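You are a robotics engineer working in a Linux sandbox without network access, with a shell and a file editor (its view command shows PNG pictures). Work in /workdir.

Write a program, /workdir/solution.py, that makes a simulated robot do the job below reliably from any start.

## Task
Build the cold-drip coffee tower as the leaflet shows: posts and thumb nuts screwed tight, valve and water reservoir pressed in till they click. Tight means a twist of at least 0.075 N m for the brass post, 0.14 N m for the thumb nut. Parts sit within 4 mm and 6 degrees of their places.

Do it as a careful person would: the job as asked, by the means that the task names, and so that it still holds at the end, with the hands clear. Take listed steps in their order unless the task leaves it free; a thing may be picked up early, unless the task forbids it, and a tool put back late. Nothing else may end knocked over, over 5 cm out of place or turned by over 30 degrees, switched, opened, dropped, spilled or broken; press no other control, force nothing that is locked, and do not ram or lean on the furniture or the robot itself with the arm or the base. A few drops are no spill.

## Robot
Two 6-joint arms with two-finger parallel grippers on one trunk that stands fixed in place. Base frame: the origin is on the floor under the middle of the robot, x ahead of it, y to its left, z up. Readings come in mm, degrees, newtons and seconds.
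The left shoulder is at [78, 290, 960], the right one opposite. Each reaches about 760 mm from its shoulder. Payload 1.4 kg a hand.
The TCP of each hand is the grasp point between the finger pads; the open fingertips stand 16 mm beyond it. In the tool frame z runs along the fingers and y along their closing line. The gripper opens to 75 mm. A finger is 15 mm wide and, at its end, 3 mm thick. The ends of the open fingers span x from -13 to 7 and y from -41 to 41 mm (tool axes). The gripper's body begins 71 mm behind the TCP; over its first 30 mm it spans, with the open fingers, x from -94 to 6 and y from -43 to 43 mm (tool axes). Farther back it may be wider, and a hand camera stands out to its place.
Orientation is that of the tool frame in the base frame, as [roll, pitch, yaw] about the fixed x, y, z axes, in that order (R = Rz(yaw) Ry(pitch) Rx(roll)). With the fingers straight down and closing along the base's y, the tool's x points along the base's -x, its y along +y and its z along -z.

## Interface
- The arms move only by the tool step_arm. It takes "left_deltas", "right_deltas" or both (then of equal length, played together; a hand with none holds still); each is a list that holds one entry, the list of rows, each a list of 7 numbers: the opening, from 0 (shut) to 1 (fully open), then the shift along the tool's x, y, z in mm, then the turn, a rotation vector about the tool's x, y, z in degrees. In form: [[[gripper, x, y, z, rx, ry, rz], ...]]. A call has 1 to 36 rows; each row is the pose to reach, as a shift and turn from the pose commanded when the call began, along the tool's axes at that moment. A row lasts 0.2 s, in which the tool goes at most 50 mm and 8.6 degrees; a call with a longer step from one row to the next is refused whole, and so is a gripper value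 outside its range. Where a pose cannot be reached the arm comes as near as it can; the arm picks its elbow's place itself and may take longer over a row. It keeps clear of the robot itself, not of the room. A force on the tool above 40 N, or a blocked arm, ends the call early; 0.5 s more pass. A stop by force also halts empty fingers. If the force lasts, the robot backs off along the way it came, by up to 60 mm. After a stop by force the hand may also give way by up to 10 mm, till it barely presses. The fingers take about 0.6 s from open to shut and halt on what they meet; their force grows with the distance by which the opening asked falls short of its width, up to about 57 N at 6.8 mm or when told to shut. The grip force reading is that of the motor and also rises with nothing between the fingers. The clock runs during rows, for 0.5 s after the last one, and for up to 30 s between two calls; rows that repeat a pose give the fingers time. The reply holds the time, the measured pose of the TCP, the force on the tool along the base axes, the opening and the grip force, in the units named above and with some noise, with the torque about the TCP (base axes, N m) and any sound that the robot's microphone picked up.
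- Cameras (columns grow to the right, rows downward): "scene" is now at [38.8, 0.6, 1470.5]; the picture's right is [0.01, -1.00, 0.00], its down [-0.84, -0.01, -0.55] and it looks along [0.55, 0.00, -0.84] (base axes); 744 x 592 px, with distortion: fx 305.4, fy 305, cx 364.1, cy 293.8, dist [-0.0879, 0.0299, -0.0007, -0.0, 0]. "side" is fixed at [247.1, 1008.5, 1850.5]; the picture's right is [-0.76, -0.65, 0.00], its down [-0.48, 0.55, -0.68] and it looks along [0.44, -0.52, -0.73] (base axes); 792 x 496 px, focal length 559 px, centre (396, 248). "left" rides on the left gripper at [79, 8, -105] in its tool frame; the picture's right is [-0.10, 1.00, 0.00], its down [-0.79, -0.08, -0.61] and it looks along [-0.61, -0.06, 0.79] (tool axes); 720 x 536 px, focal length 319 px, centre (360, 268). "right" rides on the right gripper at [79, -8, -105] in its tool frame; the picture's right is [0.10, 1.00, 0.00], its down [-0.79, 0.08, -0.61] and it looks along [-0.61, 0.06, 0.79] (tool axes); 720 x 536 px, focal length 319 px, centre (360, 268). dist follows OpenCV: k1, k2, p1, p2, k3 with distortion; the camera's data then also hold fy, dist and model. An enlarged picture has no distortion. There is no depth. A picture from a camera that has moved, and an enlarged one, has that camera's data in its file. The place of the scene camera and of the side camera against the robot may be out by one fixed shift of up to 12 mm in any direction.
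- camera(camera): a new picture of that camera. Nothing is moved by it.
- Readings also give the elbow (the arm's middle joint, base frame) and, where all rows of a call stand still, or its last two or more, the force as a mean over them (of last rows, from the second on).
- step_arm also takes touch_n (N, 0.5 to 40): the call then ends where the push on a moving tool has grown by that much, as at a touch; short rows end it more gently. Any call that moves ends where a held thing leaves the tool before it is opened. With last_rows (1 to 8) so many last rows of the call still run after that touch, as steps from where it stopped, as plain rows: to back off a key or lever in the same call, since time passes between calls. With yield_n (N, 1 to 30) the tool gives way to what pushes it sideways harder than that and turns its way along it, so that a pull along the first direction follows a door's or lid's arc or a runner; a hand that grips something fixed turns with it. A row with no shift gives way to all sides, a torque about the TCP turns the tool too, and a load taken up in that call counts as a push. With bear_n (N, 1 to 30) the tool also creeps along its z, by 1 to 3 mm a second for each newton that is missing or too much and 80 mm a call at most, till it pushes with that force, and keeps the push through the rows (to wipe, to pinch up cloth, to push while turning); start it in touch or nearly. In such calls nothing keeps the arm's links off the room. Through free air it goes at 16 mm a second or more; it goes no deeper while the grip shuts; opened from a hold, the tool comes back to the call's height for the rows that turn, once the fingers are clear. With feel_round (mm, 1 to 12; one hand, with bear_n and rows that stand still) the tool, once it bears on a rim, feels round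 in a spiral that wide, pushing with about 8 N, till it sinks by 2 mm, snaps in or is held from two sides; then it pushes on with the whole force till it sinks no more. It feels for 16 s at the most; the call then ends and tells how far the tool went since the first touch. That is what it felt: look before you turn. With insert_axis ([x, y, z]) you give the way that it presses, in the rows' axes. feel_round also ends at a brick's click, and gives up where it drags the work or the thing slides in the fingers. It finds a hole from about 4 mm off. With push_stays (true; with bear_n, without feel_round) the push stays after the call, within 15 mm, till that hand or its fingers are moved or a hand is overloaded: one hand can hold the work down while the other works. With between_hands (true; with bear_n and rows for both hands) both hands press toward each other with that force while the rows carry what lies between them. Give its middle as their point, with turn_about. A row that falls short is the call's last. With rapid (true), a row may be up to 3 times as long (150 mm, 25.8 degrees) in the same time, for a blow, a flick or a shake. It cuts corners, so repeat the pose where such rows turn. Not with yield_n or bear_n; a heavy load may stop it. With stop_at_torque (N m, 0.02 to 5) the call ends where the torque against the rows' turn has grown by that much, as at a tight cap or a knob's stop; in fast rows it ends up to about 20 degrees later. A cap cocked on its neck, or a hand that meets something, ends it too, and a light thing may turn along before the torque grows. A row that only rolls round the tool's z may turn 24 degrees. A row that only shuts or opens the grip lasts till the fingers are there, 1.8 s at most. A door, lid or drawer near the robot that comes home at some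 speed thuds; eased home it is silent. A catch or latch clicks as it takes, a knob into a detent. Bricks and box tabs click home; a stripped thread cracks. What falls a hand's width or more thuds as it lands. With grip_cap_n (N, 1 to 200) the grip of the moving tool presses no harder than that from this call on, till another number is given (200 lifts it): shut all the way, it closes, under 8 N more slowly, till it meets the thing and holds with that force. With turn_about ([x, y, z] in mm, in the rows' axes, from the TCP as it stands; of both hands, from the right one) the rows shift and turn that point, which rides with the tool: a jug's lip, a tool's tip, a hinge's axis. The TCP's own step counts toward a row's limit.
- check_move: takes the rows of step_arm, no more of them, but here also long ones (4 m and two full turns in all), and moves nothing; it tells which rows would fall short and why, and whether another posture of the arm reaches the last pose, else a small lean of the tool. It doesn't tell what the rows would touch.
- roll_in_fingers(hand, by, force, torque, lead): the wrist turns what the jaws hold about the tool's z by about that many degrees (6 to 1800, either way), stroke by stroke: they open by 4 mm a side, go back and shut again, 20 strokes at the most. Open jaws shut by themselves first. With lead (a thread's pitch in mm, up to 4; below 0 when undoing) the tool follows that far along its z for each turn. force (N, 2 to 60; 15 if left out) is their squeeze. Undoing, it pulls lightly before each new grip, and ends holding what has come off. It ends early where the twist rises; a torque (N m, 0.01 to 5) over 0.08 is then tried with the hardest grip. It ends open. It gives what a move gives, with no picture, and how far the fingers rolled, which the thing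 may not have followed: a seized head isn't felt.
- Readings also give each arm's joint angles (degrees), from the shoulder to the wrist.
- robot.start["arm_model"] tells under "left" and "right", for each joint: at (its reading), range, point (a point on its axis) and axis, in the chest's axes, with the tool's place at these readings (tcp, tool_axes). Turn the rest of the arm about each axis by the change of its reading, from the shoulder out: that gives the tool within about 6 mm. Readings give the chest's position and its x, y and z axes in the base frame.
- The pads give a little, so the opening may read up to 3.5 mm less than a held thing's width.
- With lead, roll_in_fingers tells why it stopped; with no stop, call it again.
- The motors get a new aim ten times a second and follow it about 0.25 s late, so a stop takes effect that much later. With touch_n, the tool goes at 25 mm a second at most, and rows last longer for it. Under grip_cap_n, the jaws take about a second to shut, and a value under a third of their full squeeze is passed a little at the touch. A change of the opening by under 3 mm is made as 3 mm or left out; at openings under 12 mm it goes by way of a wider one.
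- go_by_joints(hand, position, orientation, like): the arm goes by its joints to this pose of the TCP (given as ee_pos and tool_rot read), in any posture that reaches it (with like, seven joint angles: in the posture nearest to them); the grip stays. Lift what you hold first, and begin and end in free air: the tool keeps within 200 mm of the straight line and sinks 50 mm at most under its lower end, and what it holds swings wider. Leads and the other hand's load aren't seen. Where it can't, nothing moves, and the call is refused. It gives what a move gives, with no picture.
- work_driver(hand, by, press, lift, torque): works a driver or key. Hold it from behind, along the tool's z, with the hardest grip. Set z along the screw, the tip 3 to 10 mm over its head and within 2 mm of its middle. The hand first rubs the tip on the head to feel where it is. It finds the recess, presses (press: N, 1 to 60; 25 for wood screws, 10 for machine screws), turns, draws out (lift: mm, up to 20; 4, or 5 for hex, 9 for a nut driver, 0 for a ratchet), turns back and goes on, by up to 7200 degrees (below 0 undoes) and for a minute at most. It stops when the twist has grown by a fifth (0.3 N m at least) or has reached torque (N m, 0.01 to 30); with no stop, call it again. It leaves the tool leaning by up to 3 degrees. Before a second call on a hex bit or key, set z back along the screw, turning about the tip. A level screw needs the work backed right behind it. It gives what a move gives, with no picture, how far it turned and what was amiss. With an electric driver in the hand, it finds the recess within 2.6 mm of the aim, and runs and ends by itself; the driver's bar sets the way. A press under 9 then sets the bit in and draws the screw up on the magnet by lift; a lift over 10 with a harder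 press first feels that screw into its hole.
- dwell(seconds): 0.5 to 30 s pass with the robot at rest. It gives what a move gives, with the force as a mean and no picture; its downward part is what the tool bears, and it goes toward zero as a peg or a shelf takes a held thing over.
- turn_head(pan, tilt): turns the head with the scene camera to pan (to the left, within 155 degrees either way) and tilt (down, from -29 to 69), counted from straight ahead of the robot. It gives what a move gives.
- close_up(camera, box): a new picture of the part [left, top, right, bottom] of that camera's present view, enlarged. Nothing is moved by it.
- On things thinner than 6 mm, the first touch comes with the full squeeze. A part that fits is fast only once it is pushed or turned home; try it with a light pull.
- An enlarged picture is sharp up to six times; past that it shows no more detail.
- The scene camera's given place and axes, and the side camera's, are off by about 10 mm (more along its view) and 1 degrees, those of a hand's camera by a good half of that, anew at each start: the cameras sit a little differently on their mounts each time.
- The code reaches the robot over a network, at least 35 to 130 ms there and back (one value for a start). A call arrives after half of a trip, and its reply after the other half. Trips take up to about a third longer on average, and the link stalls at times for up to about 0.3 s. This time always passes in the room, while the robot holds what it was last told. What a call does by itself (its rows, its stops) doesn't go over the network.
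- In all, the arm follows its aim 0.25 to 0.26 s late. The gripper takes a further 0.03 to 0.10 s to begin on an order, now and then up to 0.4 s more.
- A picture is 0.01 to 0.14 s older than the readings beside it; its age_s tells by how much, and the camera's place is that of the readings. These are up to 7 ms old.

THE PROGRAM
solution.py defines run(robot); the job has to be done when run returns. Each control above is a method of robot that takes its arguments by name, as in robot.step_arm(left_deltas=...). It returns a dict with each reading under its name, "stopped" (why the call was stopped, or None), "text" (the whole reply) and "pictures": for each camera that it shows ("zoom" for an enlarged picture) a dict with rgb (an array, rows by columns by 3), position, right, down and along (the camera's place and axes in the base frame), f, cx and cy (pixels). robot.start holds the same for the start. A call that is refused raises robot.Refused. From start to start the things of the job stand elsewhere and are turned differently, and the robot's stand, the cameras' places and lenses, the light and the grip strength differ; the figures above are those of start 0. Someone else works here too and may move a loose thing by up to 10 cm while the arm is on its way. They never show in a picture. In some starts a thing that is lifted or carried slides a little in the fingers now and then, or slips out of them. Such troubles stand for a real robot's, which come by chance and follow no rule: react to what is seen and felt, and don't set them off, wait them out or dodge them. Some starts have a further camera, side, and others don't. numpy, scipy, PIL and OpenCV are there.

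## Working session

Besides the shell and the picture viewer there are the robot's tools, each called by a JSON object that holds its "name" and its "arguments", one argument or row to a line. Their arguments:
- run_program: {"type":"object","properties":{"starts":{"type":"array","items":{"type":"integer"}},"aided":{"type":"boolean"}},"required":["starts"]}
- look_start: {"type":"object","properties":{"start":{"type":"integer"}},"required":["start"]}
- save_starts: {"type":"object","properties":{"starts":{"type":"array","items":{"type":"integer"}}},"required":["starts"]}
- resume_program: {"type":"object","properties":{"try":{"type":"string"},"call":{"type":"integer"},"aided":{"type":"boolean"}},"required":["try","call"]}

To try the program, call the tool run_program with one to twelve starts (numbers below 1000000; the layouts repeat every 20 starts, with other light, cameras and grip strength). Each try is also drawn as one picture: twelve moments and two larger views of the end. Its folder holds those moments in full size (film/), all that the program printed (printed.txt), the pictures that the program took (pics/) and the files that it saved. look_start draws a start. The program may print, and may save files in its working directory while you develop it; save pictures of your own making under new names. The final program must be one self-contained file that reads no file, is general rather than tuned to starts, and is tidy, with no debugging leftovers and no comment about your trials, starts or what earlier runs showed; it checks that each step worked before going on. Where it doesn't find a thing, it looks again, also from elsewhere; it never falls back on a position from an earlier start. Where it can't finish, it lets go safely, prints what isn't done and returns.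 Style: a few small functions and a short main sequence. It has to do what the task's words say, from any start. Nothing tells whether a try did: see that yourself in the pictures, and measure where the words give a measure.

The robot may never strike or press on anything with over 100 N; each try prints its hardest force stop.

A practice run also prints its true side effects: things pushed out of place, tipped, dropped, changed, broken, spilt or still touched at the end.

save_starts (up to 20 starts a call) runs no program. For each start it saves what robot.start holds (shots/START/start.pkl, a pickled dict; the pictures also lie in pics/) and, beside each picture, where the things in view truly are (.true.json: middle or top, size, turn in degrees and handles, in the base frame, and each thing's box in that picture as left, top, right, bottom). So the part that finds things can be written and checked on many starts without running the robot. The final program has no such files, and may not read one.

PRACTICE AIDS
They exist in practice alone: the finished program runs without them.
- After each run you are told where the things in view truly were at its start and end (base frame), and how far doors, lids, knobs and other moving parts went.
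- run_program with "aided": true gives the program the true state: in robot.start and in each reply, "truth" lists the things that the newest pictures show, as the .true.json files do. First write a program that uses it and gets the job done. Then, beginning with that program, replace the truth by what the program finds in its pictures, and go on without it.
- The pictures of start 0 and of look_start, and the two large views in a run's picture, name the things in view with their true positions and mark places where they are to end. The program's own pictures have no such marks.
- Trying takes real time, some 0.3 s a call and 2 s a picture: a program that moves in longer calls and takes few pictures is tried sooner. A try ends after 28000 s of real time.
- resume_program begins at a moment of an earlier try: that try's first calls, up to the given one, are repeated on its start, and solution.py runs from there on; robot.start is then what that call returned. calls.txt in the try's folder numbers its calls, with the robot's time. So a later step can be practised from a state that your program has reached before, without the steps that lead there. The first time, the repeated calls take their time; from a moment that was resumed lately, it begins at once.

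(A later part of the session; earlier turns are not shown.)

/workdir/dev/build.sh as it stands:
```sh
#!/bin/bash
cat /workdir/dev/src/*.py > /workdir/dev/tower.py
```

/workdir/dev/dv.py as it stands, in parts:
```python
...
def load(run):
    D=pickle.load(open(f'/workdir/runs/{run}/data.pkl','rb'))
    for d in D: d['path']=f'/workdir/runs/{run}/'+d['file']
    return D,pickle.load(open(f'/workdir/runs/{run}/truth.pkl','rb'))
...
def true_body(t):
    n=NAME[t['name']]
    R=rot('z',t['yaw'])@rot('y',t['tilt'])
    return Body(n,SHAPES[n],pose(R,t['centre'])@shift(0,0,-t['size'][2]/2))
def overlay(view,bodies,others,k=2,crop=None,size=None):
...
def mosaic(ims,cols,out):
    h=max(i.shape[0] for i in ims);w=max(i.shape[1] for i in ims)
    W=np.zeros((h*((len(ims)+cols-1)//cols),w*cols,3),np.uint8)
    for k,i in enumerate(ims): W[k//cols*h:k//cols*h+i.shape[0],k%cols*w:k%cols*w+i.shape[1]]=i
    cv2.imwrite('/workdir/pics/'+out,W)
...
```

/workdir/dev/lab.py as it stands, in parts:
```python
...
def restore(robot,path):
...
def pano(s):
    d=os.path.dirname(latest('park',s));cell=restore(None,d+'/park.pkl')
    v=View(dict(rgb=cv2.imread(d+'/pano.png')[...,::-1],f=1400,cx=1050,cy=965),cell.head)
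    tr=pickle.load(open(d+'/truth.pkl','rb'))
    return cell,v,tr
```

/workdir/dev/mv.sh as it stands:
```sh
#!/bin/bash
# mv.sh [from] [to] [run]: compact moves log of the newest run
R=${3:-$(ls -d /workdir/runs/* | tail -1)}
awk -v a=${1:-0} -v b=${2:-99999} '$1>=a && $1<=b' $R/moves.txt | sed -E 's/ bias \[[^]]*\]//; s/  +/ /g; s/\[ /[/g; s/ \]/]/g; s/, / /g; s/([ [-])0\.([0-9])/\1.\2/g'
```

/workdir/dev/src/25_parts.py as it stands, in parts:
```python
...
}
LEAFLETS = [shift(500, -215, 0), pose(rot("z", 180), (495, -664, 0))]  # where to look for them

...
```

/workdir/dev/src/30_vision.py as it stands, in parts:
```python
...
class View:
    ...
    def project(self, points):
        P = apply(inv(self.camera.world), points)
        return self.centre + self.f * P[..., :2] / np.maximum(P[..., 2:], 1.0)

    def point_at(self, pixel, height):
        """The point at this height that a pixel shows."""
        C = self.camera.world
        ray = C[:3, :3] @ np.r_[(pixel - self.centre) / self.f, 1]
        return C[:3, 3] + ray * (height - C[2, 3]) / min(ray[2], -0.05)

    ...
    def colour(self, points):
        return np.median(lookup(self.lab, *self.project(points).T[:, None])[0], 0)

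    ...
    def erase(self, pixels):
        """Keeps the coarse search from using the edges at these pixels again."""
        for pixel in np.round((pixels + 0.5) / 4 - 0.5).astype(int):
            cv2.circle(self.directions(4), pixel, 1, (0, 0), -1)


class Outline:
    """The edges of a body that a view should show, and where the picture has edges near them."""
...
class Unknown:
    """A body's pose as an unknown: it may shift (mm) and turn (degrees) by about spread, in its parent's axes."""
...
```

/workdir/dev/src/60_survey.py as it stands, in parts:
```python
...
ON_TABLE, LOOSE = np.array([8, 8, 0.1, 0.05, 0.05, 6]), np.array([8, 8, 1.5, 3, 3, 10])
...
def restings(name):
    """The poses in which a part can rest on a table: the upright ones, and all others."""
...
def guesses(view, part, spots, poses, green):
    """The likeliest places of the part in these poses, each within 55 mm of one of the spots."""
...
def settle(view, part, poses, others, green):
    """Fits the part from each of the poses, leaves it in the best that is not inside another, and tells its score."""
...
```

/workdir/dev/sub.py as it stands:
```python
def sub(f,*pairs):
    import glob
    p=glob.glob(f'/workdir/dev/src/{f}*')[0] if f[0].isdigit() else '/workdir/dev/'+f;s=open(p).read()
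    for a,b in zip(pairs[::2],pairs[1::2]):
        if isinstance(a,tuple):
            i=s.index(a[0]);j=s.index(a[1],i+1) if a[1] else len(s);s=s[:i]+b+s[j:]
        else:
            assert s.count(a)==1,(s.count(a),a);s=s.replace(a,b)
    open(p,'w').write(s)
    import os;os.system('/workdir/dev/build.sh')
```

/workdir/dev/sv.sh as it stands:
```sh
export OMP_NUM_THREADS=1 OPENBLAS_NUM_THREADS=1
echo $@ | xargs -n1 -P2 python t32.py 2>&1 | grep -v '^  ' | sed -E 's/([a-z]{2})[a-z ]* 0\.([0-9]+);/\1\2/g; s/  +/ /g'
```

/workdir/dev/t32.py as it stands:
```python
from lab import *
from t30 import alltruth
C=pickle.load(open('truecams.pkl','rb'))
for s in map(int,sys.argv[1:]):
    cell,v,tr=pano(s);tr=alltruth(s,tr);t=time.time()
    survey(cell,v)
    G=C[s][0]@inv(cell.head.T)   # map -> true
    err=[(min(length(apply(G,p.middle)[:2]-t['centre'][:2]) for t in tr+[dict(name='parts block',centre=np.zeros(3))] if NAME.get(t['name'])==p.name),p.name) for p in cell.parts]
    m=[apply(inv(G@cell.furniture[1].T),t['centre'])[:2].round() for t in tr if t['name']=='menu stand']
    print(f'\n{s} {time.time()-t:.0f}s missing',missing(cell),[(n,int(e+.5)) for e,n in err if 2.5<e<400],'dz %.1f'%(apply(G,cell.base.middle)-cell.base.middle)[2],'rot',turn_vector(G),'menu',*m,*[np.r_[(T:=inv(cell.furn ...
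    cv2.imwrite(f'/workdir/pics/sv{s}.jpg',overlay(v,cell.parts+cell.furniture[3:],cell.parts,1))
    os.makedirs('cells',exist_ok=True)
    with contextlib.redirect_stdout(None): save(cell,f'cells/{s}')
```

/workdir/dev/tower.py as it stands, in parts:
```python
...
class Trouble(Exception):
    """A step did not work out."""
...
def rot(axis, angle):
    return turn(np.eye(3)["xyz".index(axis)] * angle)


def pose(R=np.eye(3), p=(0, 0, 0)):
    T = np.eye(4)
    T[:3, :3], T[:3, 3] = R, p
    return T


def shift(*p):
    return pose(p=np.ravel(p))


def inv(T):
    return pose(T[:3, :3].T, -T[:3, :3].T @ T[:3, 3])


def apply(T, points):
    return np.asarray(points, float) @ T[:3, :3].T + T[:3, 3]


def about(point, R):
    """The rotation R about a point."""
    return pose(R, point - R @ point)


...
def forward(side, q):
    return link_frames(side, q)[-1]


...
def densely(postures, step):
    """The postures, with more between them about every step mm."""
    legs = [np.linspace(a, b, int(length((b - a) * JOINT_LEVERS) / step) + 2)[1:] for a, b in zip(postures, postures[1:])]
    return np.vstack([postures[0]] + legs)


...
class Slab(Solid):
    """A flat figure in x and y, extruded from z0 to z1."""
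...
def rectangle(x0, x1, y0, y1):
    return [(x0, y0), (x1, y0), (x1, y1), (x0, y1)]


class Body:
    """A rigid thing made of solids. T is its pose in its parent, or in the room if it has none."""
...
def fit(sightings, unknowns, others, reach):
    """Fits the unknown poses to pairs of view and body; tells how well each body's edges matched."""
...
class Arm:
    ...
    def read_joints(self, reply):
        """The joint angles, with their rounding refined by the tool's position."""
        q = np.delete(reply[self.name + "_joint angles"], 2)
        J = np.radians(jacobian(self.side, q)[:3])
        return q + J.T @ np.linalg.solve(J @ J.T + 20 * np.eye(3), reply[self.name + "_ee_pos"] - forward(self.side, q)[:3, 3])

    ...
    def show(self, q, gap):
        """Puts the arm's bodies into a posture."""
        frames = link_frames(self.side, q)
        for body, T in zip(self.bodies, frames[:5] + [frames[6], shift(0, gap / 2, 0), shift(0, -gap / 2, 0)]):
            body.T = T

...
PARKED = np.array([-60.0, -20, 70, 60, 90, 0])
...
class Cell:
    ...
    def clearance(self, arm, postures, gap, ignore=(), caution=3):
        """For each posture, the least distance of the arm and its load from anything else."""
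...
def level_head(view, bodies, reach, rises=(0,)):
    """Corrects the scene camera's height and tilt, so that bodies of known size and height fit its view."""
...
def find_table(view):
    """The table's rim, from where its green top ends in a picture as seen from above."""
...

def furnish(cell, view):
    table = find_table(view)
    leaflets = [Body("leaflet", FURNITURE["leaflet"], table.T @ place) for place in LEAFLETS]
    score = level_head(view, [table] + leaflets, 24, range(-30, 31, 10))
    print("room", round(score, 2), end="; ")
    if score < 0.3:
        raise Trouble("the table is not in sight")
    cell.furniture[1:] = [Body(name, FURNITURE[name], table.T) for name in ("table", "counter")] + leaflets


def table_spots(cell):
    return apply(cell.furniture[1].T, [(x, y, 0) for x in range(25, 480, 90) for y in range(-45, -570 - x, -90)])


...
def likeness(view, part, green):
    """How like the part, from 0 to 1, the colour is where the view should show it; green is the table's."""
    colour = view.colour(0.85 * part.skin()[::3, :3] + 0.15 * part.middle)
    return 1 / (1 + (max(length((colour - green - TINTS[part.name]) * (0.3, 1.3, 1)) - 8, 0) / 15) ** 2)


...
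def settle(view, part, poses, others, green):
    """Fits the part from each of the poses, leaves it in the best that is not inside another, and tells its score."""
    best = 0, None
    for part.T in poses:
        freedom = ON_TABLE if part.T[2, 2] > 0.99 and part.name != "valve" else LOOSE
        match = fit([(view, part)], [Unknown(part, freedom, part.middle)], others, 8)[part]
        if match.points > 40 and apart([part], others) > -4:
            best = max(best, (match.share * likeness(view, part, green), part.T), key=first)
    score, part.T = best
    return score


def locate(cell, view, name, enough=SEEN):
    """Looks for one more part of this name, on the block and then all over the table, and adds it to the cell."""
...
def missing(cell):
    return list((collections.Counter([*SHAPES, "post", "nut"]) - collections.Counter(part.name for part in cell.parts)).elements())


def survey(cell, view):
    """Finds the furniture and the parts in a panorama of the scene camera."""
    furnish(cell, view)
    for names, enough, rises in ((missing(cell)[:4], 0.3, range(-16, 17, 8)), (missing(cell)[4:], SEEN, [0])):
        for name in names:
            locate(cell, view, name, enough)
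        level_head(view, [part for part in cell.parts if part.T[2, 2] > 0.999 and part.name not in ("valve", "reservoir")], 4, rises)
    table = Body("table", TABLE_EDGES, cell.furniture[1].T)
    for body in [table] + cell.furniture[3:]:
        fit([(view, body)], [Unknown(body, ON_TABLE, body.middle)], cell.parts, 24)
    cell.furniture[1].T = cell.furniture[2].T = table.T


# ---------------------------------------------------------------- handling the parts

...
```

View /workdir/pics/a.jpg

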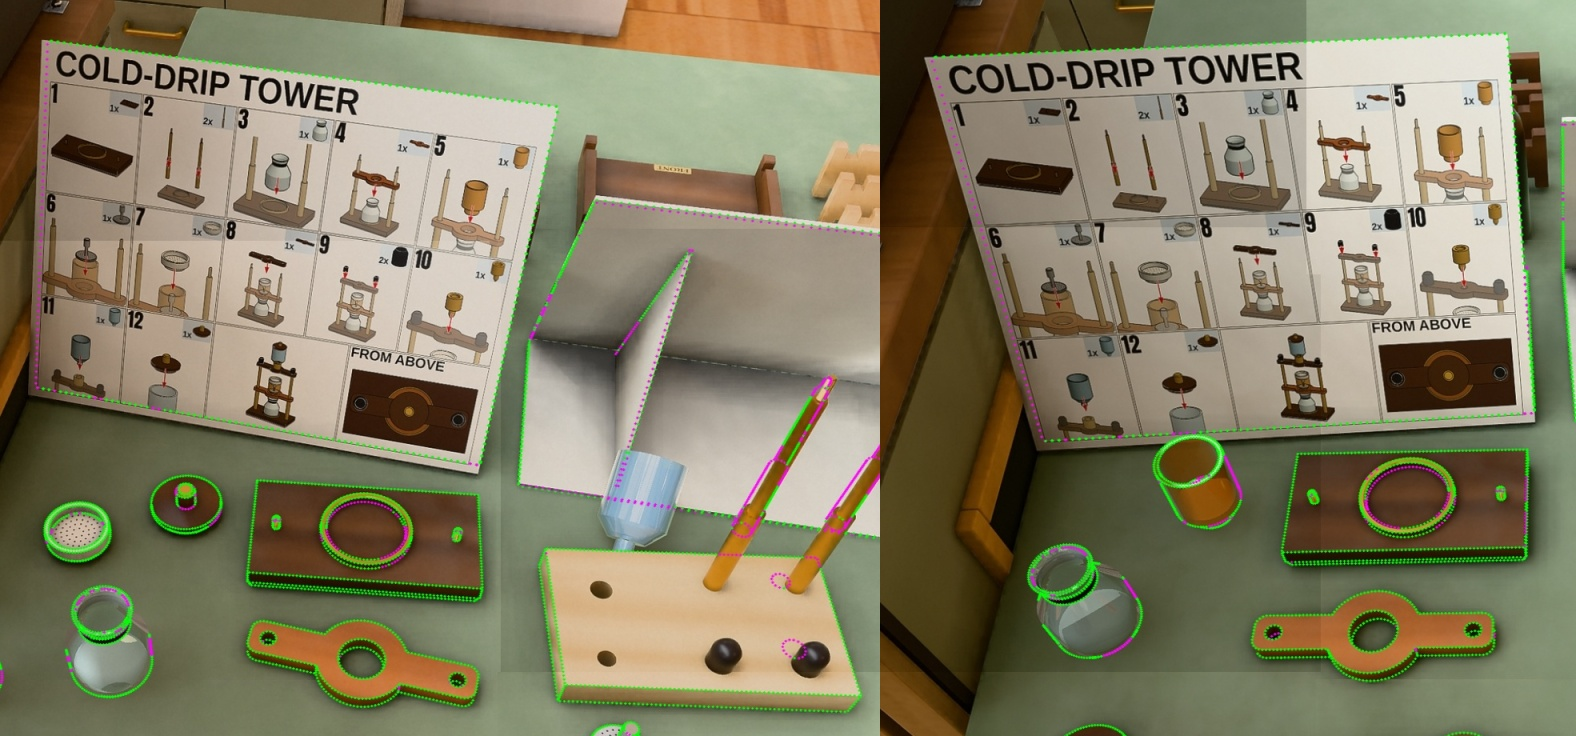

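```bash
cd /workdir/dev; export OMP_NUM_THREADS=1 OPENBLAS_NUM_THREADS=1; python - <<'E'
from sub import sub
sub('25','[shift(500, -215, 0), pose(rot("z", 180), (495, -664, 0))]','[shift(500, -220, 0), pose(rot("z", 180), (495, -665, 0))]')
sub('60',('def furnish','def table_spots'),'''def refine(view, body, poses, others, freedom, reach):
    """Fits a body from each of the poses; yields each Match while the body is in the pose that it led to."""
    for body.T in poses:
        yield fit([(view, body)], [Unknown(body, freedom, body.middle)], others, reach)[body]


def furnish(cell, view, rises):
    """Finds the table, and with it the counter and the two leaflets."""
    table = find_table(view)
    leaflets = [Body("leaflet", FURNITURE["leaflet"], table.T @ place) for place in LEAFLETS]
    if rises:
        level_head(view, [table, leaflets[1]], 24, rises)
    for body in [table] + leaflets:
        poses = [body.T @ shift(x, 0, 0) for x in range(-24, 25, 8)]
        body.T = max(((m.share, body.T) for m in refine(view, body, poses, cell.parts, ON_TABLE * (0.2, 1, 1, 1, 1, 1), 10)), key=first)[1]
    cell.furniture[1:] = [Body(name, FURNITURE[name], table.T) for name in ("table", "counter")] + leaflets


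''',('    for part.T in poses:\n        freedom','        if match.points > 40'),'''    for match in refine(view, part, poses, others, None, 8):
''',('def survey',''),'''def survey(cell, view):
    """Finds the furniture and the parts in a panorama, and corrects the scene camera by them."""
    furnish(cell, view, range(-30, 31, 10))
    locate(cell, view, "base", 0.3)
    if not cell.parts:
        raise Trouble("the base is not in sight")
    level_head(view, cell.parts, 4, range(-24, 25, 6))
    for name in missing(cell):
        locate(cell, view, name)
    level_head(view, [part for part in cell.parts if stands(part)], 4)
    furnish(cell, view, ())


''','''def refine(view, body, poses, others, freedom, reach):''','''def stands(body):
    return body.T[2, 2] > 0.99 and body.name not in ("valve", "reservoir")


def refine(view, body, poses, others, reach):''','Unknown(body, freedom, body.middle)], others, reach)[body]','Unknown(body, ON_TABLE if stands(body) else LOOSE, body.middle)], others, reach)[body]',
'ON_TABLE * (0.2, 1, 1, 1, 1, 1), ','','others, None, 8','others, 8')
E
cat >> t32.py <<'E'
    if os.environ.get('FALSE'):
        for n in list(SHAPES)[2:]: locate(cell,v,n,1)
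        print('\nfalse')
E
bash sv.sh 32 24 33 34 35 36 37 38 39 27 | paste - -
```

```text
ba69 bl75 wi91 na86 po86 po85 fl66 ch75 fi68 sp78 nu61 nu61 va63 re69 co82 	24 59s missing [] [('post', 3), ('valve', 6), ('reservoir', 6)] dz -1.7 rot [-0.12 -0.01 1.06] menu [ 512. -214. 2.] [ 494. -668. -180.]
ba75 bl83 wi91 na88 po85 po84 fl66 ch79 fi77 sp9 nu64 nu63 va77 re41 co81 	32 77s missing ['reservoir'] [('valve', 5)] dz -1.5 rot [-0.13 -0.01 -0.58] menu [ 95. 216.] [ 504. -215. -2.] [ 494. -668. -180.]
ba75 bl73 wi88 na85 po81 po76 fl62 ch67 fi71 sp84 nu6 nu57 va87 re65 co79 	33 66s missing [] [('post', 3), ('post', 3), ('valve', 3), ('reservoir', 4)] dz -1.4 rot [-0.1 -0.09 -0.61] menu [ 95. 215.] [ 510. -213. 1.] [ 494. -668. -180.]
ba53 bl76 wi73 na75 po83 po81 fl66 ch67 fi72 sp76 nu6 nu56 va44 re54 co85 	34 76s missing [] [] dz -0.9 rot [-0.07 -0.03 0.35] menu [ 510. -213. -0.] [ 495. -668. -180.]
ba77 bl84 wi78 na89 po86 po85 fl69 ch76 fi76 sp89 nu62 nu61 va87 re8 co83 	35 74s missing [] [('post', 4), ('post', 3), ('valve', 5), ('reservoir', 4)] dz -2.0 rot [-0.09 -0.05 -0.27] menu [ 95. 216.] [ 520. -214. -2.] [ 494. -668. -180.]
ba7 bl83 wi88 na86 po88 po87 fl67 ch77 fi74 sp87 nu61 nu6 va87 re49 co79 	36 80s missing [] [('valve', 6), ('reservoir', 3)] dz -1.1 rot [-0.03 0. 0.69] menu [ 95. 216.] [ 507. -224. -0.] [ 494. -667. -180.]
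ba75 bl78 wi91 na89 po83 po82 fl72 ch59 fi74 sp88 nu63 nu63 va77 re52 co81 	37 83s missing [] [('valve', 5)] dz -1.4 rot [-0.06 0.07 0.42] menu [ 96. 217.] [ 524. -223. -1.] [ 494. -667. -180.]
ba63 bl67 wi91 na9 po78 po77 fl68 ch8 fi69 sp89 nu65 nu62 va92 re73 co78 	38 75s missing [] [('valve', 8), ('reservoir', 8)] dz -1.4 rot [-0.06 -0.19 1.3 ] menu [ 95. 217.] [ 506. -212. 0.] [ 493. -667. -180.]
ba72 bl83 wi81 na87 po87 po86 fl64 ch57 fi68 sp86 nu65 nu63 va94 re58 co83 	39 93s missing [] [('valve', 6), ('reservoir', 5)] dz -1.1 rot [-0.01 0.02 0.51] menu [ 509. -218. 1.] [ 494. -667. -180.]
ba74 bl77 wi9 na89 po87 po87 fl66 ch7 fi74 sp88 nu63 nu63 va77 re77 co82 	27 83s missing [] [('post', 3), ('valve', 5), ('reservoir', 6)] dz -1.3 rot [ 0. -0.01 0.54] menu [ 96. 216.] [ 508. -212. -0.] [ 494. -667. -180.]
```

```bash
cd /workdir/dev; export OMP_NUM_THREADS=1 OPENBLAS_NUM_THREADS=1; cat > t35.py <<'E'
from lab import *
from t30 import alltruth
C=pickle.load(open('truecams.pkl','rb'));V=[]
for s,c,y in ((22,(762,159),-97),(27,(717,393),-77),(31,(710,442),-78),(28,(703,-242),80),(34,(538,-229),51),(33,(838,59),-92)):
    cell,v,tr=pano(s);cell.head.T=C[s][0];V.append((v,pose(rot('z',y+90),(*c,740))))
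def mk(x): return [Slab([rectangle(0,x[0],-x[1],x[1])],-x[8],0,pose(rot('y',-x[2]),(x[7],0,x[9]))),Slab([rectangle(x[7]+2,x[3],-x[1],x[1])],0,2)]+[Slab([[(x[7]+4,0),(x[4],0),(x[7]+4+x[5]/np.tan(np.radians(x[2])),x[5])]],y-1,y+1,pose(rot('x',90))) for y in (-x[6],x[6])]
def score(x,show=0):
    sh=mk(x);r=[]
    for v,T in V:
        b=Body('l',sh,T.copy());r.append(fit([(v,b)],[Unknown(b,[.3,.3,0,0,0,.3],b.middle)],[],4)[b].share)
        if show: print(r[-1].round(2),(inv(T)@b.T)[:2,3])
    return np.mean(r)
x=np.array([297,210,62,96,84,213,126.5,-96,2,2]);best=score(x,1)
for st in (4,1.5,.5):
    for k in range(len(x)):
        for d in (st,-st):
            while 1:
                y=x.copy();y[k]+=d/(4 if k in(2,8) else 1);sc=score(y) if y[8]>.9 else 0
                if sc<=best+.002: break
                best,x=sc,y
print(x,score(x,1))
E
python t35.py & cat > t38.py <<'E'
from lab import *
ims=[]
for s in (25,30,32,34,36,37,39,29):
    _,v,tr=pano(s);cell=restore(None,f'cells/{s}.pkl');v.camera=cell.head
    cell.parts=[p for p in cell.parts if p.name!='reservoir']
    for p in cell.parts: v.erase(Outline(v,p,[]).pixels)
    locate(cell,v,'reservoir',.3);b=cell.parts[-1];print(likeness(v,b,v.colour(table_spots(cell))).round(2),end=' ');ims.append(overlay(v,[b],cell.parts,2,b,260))
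mosaic(ims,4,'a.jpg')
E
python t38.py; wait
```

```text
0.5 [ 0.6  -0.38]
0.56 [-0.54  0.43]
0.51 [ 0.04 -0.29]
0.41 [-0.6  0.4]
0.4 [-0.59  0.34]
0.54 [-0.24  0.05]
0.56 [-0.14 -0.14]
0.59 [-0.69  0.48]
0.66 [-1.06 -0.01]
0.61 [-1.    0.37]
0.59 [-0.42  0.58]
0.57 [-0.28 -0.06]
[297.   210.    60.88  94.5   88.   213.   126.5  -96.     3.     2.  ] 0.5959720042131085
reservoir 0.46; Traceback (most recent call last):
  File "/workdir/dev/t38.py", line 7, in <module>
    locate(cell,v,'reservoir',.3);b=cell.parts[-1];print(likeness(v,b,v.colour(table_spots(cell))).round(2),end=' ');ims.append(overlay(v,[b],cell.parts,2,b,260))
                                                         ^^^^^^^^^^^^^^^^^^^^^^^^^^^^^^^^^^^^^^^^^^^^^^^
AttributeError: 'float' object has no attribute 'round'
```

View /workdir/pics/a.jpg

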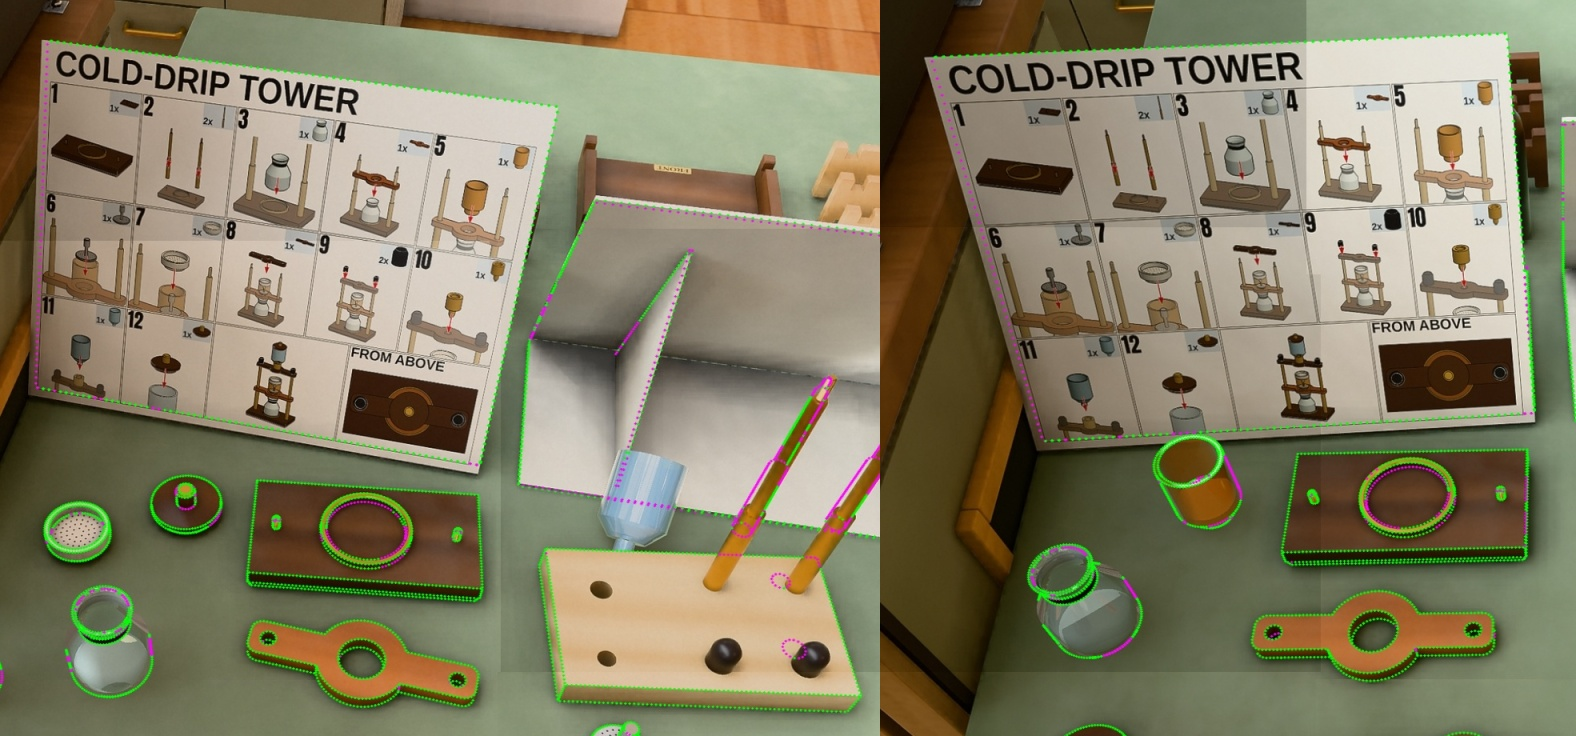

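```bash
cd /workdir/dev; export OMP_NUM_THREADS=1 OPENBLAS_NUM_THREADS=1; rm ../pics/a.jpg; sed -i 's/print(likeness(v,b,v.colour(table_spots(cell))).round(2)/print("%.2f"%likeness(v,b,v.colour(table_spots(cell)))/' t38.py; python t38.py & python - <<'E'
from lab import *
C=pickle.load(open('truecams.pkl','rb'));cell,v,tr=pano(27);cell.head.T=C[27][0];T=pose(rot('z',13),(717,393,740))
for p,z in (((186,302.5),1004),((915,272.5),1004),((327.5,792.5),741),((949,757.5),741)): print(apply(inv(T),v.point_at(np.array(p),z)))
E
wait
```

```text
[ 55.37 211.1  264.  ]
[  54.4  -210.35  264.  ]
[-91.73 212.59   1.  ]
[ -93.47 -209.47    1.  ]
reservoir 0.46; 1.00 reservoir 0.51; 1.00 reservoir 0.48; 1.00 reservoir 0.54; 1.00 reservoir 0.5; 1.00 reservoir 0.52; 0.89 reservoir 0.59; 1.00 reservoir 0.59; 1.00 
```

View /workdir/pics/a.jpg

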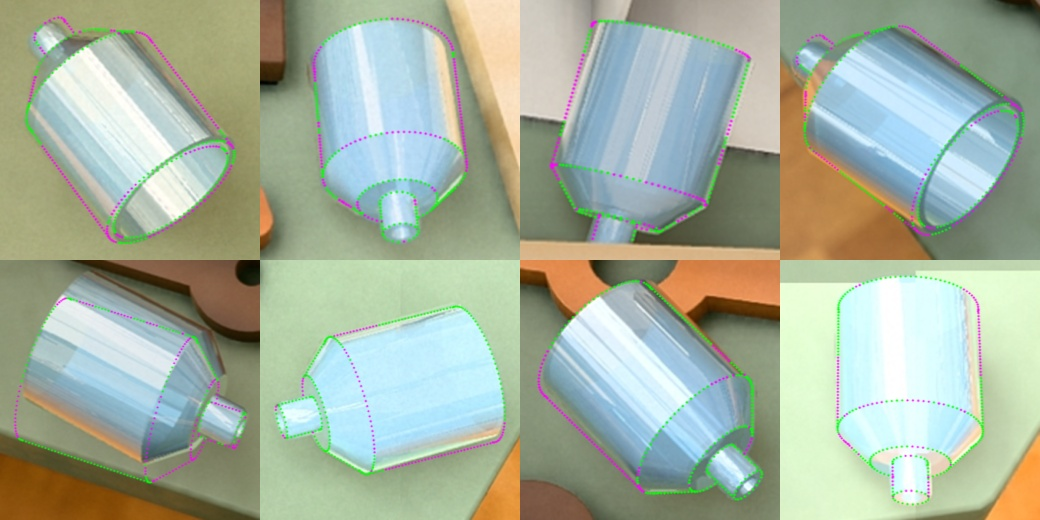

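```bash
cd /workdir/dev; export OMP_NUM_THREADS=1 OPENBLAS_NUM_THREADS=1; python - <<'E'
from sub import sub
sub('25','rot("y", -61), (-94, 0, 1))','rot("y", -60.5), (-93, 0, 0))','rectangle(0, 297, -210, 210)','rectangle(0, 303, -210, 210)','shift(500, -220, 0)','shift(495, -217, 0)')
sub('60',('def refine','def furnish'),'''def refine(view, body, poses, others, reach):
    """Fits a body from each of the poses; yields each Match while the body is in the pose that it led to."""
    for body.T in poses:
        yield fit([(view, body)], [Unknown(body, ON_TABLE if stands(body) else LOOSE, body.middle)], others, reach)[body]


def jiggled(part, count, size):
    """The part's pose, and others near it on the table."""
    moves = DICE.normal(0, size, (count, 3)) * (np.arange(count) > 0)[:, None]
    return [shift(x, y, 0) @ about(part.middle, rot("z", yaw)) @ part.T for x, y, yaw in moves]


''','poses, others, 8)','poses, others, 4)',('    for poses in restings(name):','    print(name'),'''    for poses in restings(name):
        if score < enough + 0.12:
            score = settle(view, part, [part.T][:int(score > 0)] + guesses(view, part, spots, poses, green), cell.movables, green)
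            for size in (6, 3, 2) if score > 0.2 else ():
                score = settle(view, part, jiggled(part, 12, size), cell.movables, green)
''','''    level_head(view, [part for part in cell.parts if stands(part)], 4)
''','''    level_head(view, cell.parts, 4)
''','[60, 60, 0.05, 0.02, 0.02, 6], body.middle)','[60, 60, *(ON_TABLE if stands(body) else LOOSE)[2:]], body.middle)','[8, 8, 0.1, 0.05, 0.05, 6]), np.array([8, 8, 1.5, 3, 3, 10]','[8, 8, 0.05, 0.02, 0.02, 6]), np.array([8, 8, 0.3, 1, 1, 10]')
E
(bash sv.sh $(seq 20 39) | paste - - > /tmp/sv.txt &)
grep twist ../runs/019_start*/moves.txt | awk '{split($1,a,":"); if(a[1]!=f||a[2]-n>20) printf "\n%s %s sweep %s w%s:",substr(a[1],13,7),a[2],$5,$6; f=a[1];n=a[2]; printf " %s",$4}'
```

```text
start1/ 116 sweep 132 w11: 0.06 -0.05 -0.05 -0.07 0.05 -0.02 0.02 0.05 -0.13 0.03 0.01 0.18 0.17 0.17
start1/ 257 sweep 126 w11: 0.12 0.07 0.03 0.17 0.02 0.02 0.03 0.17 0.01 0.15 0.19 0.28 0.28 0.32 0.21
start10 117 sweep 72 w15.8: 0.10 0.04 0.02 0.07 0.10 0.03 0.07 0.01 0.10 0.09 0.03 0.07 0.14 0.11 0.13 0.18 0.03 0.15 0.10 0.04 0.37 0.34 0.35 0.37 0.50
start10 301 sweep 114 w11: 0.07 0.10 -0.01 0.00 0.11 0.19 0.18 0.14 0.01 0.02 0.08 0.19 0.19 0.37 0.24 0.25
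start13 107 sweep 90 w11: 0.10 -0.01 0.06 -0.01 0.07 0.16 0.07 0.11 0.04 0.01 -0.03 0.03 0.07 -0.01 0.06 -0.01 0.29 0.18 0.18 0.15
start13 279 sweep 90 w11: 0.09 0.05 0.18 0.19 0.12 0.09 0.05 0.08 0.16 0.04 0.08 0.07 0.07 0.14 0.10 0.06 0.22 0.27 0.15 0.29
```

```bash
cd /workdir/dev; sleep 560; cat /tmp/sv.txt | wc -l
```

```text
0
```

```bash
cd /workdir/dev; while pgrep -f t32.py >/dev/null; do sleep 5; done; sed -E 's/ dz.*menu//' /tmp/sv.txt | cut -c1-190
```

```text
ba72 bl79 wi92 na89 po87 po86 fl72 ch78 fi78 sp86 nu63 nu62 va86 re78 co87 	21 85s missing [] [] [ 95. 215.] [ 508. -221. -2.] [ 496. -667. -179.]
ba72 bl81 wi91 na88 po88 po88 fl73 ch76 fi74 sp87 nu68 nu58 va72 re74 co76 	20 87s missing [] [('post', 3)] [ 492. -217. -3.] [ 494. -667. 180.]
ba75 bl84 wi9 na84 po86 po86 fl65 ch82 fi77 sp89 nu65 nu65 va86 re66 co83 	22 91s missing [] [('post', 3)] [ 95. 216.] [ 495. -214. 1.] [ 496. -667. -180.]
ba72 bl77 wi85 na84 po78 po77 fl68 ch77 fi77 sp9 nu57 nu54 va89 re72 co77 	23 95s missing [] [] [ 511. -219. 1.] [ 495. -668. 180.]
ba73 bl75 wi91 na87 po84 po97 fl67 ch75 fi7 sp78 nu61 nu61 va6 re69 co82 	24 69s missing [] [('post', 4), ('post', 3)] [ 500. -213. 2.] [ 496. -667. -179.]
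ba74 bl81 wi92 na9 po87 po86 fl66 ch76 fi73 sp84 nu63 nu63 va72 re6 co84 	25 91s missing [] [] [ 96. 216.] [ 500. -214. 0.] [ 495. -667. 180.]
ba75 bl85 wi76 na87 po87 po86 fl67 ch6 fi74 sp84 nu64 nu61 va9 re92 co82 	26 87s missing [] [] [ 95. 215.] [ 497. -214. -1.] [ 496. -667. -180.]
ba74 bl76 wi9 na89 po87 po87 fl65 ch7 fi74 sp88 nu63 nu63 va77 re77 co83 	27 76s missing [] [('post', 3)] [ 96. 216.] [ 497. -213. -0.] [ 496. -668. -179.]
ba71 bl76 wi89 na9 po86 po86 fl66 ch77 fi76 sp9 nu65 nu64 va81 re73 co82 	28 84s missing [] [] [ 95. 215.] [ 507. -219. -1.] [ 495. -668. 180.]
ba71 bl68 wi91 na91 po83 po95 fl7 ch77 fi74 sp85 nu61 nu6 va6 re59 co84 	29 78s missing [] [('post', 4), ('post', 5), ('valve', 3)] [ 95. 217.] [ 509. -213. -1.] [ 494. -667. 180.]
ba71 bl83 wi9 na9 po85 po84 fl7 ch72 fi71 sp87 nu6 nu6 va75 re67 co85 	30 86s missing [] [('post', 3)] [ 96. 216.] [ 504. -215. 1.] [ 495. -667. 180.]
ba75 bl88 wi9 na89 po88 po88 fl67 ch76 fi77 sp87 nu66 nu65 va86 re84 co85 	31 87s missing [] [] [ 96. 216.] [ 497. -224. 0.] [ 495. -667. -180.]
ba74 bl74 wi89 na86 po8 po76 fl62 ch7 fi72 sp85 nu6 nu57 va88 re66 co81 	33 81s missing [] [('post', 3)] [ 95. 215.] [ 498. -212. 1.] [ 496. -667. -180.]
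ba74 bl83 wi91 na89 po82 po92 fl66 ch8 fi78 sp9 nu64 nu63 va77 re45 co81 	32 92s missing [] [('post', 3), ('post', 3), ('reservoir', 219)] [ 95. 216.] [ 511. -216. -2.] [ 495. -668. 180.]
ba75 bl84 wi78 na89 po83 po83 fl7 ch76 fi76 sp89 nu62 nu62 va87 re8 co83 	35 87s missing [] [('post', 3), ('post', 4)] [ 95. 216.] [ 508. -213. -2.] [ 495. -668. 180.]
ba54 bl8 wi74 na76 po8 po79 fl64 ch67 fi74 sp78 nu59 nu56 va51 re78 co85 	34 95s missing [] [('valve', 171)] [ 500. -213. -0.] [ 496. -668. -180.]
ba71 bl82 wi88 na87 po87 po87 fl67 ch77 fi75 sp87 nu61 nu6 va87 re78 co79 	36 91s missing [] [] [ 95. 215.] [ 497. -215. 0.] [ 495. -667. 180.]
ba74 bl78 wi91 na9 po79 po79 fl74 ch64 fi75 sp88 nu63 nu63 va78 re53 co81 	37 91s missing [] [('post', 3)] [ 96. 217.] [ 514. -214. -1.] [ 494. -667. 180.]
ba68 bl68 wi91 na9 po79 po78 fl68 ch8 fi7 sp89 nu65 nu62 va92 re73 co79 	38 82s missing [] [] [ 95. 217.] [ 512. -212. 0.] [ 496. -667. -180.]
ba72 bl81 wi81 na88 po86 po84 fl65 ch62 fi69 sp86 nu65 nu63 va94 re63 co83 	39 91s missing [] [] [ 498. -215. 1.] [ 495. -668. 180.]
```

```bash
cd /workdir/dev; export OMP_NUM_THREADS=1 OPENBLAS_NUM_THREADS=1; bash mv.sh 440 523 ../runs/019_start13 | grep '##' | awk '{printf "%s:%s/%s/%s  ",$1,$6,$8,$10}'; echo; python - <<'E'
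from lab import *
print(forward(1,PARKED)[:3,3])
res=[]
for s in range(20,40):
    cell=restore(None,f'cells/{s}.pkl');row=[]
    for S in (cell.robot.start,pickle.load(open(f'/workdir/shots/{s-20}/start.pkl','rb'))):
      for mode in (0,1):
        for a in cell.arms: a.posture=a.read_joints(S);a.show(a.posture,75)
        c=[]
        for a in cell.arms:
            via=a.posture+(PARKED-a.posture)*[.08,.35,.35,.35,.35,.35]
            c.append(cell.clearance(a,densely([a.posture]+[via]*mode+[PARKED],30),75).min());a.posture=PARKED;a.show(PARKED,75)
        row.append(min(c))
    res.append(row)
print(np.array(res).T.round().astype(int))
a=cell.arms[0];Q=densely([PARKED,a.read_joints(S)],30);t=time.time();cell.clearance(a,Q,75);print(len(Q),time.time()-t);t=time.time();cell.clearance(a,Q[-1:],75);print(time.time()-t)
E
```

```text
452:1.1/138.6/.3  456:1.0/127.6/.1  463:.9/120.2/.1  467:.8/117.3/1.6  474:1.0/119.0/.1  478:.8/117.3/1.5  485:1.0/118.5/.2  489:.8/117.0/1.2  496:.7/117.5/.2  500:.7/107.0/.2  521:.4/2.3/.2  523:[('right'/52/38)]  
[ 204.79  550.78 1287.99]
[[56 56 56 56 54 39 56 56 56  9 56 51 46 46 15 56 56 22 43 56]
 [56 56 56 56 56 37 56 56 56 42 56 51 56 56 50 56 56 53 56 56]
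 [56 56 56 56 43 56 55 56 56 -2 33 32 56 -5 30 41 56 30 47 56]
 [56 56 56 56 51 56 55 56 56 -2 33 32 56 -5 32 56 56 56 56 56]]
30 0.04640078544616699
0.002640247344970703
```

```bash
cd /workdir/dev; export OMP_NUM_THREADS=1 OPENBLAS_NUM_THREADS=1; python - <<'E'
from lab import *
from t30 import alltruth
C=pickle.load(open('truecams.pkl','rb'));ims=[]
for s in (20,22,25,26,31,35):
    cell,v,tr=pano(s);cell.head.T=C[s][0];b=true_body([t for t in tr if t['name']=='brass post'][0]);fit([(v,b)],[Unknown(b,[1,1,0,0,0,0],b.middle)],[],2.5)
    im=overlay(v,[b],[],4);ims.append(np.vstack([cv2.getRectSubPix(im,(170,h),tuple(v.project(apply(b.T,(0,0,z)))*4)) for z,h in ((210,190),(88,130),(3,120))]))
mosaic(ims,6,'a.jpg')
for s in (29,33):
    cell=restore(None,f'cells/{s}.pkl');S=pickle.load(open(f'/workdir/shots/{s-20}/start.pkl','rb'))
    for a in cell.arms: a.posture=a.read_joints(S);a.show(a.posture,75)
    for a in cell.arms: print(cell.clearance(a,densely([a.posture,a.posture+(PARKED-a.posture)*[.08,.35,.35,.35,.35,.35]],30),75).round())
E
```

```text
[-2.  4. 18. 19. 29. 39.]
[59. 59. 59. 59. 59. 59.]
[-5.  8. 29. 30. 33. 35.]
[59. 59. 59. 59. 59. 59.]
```

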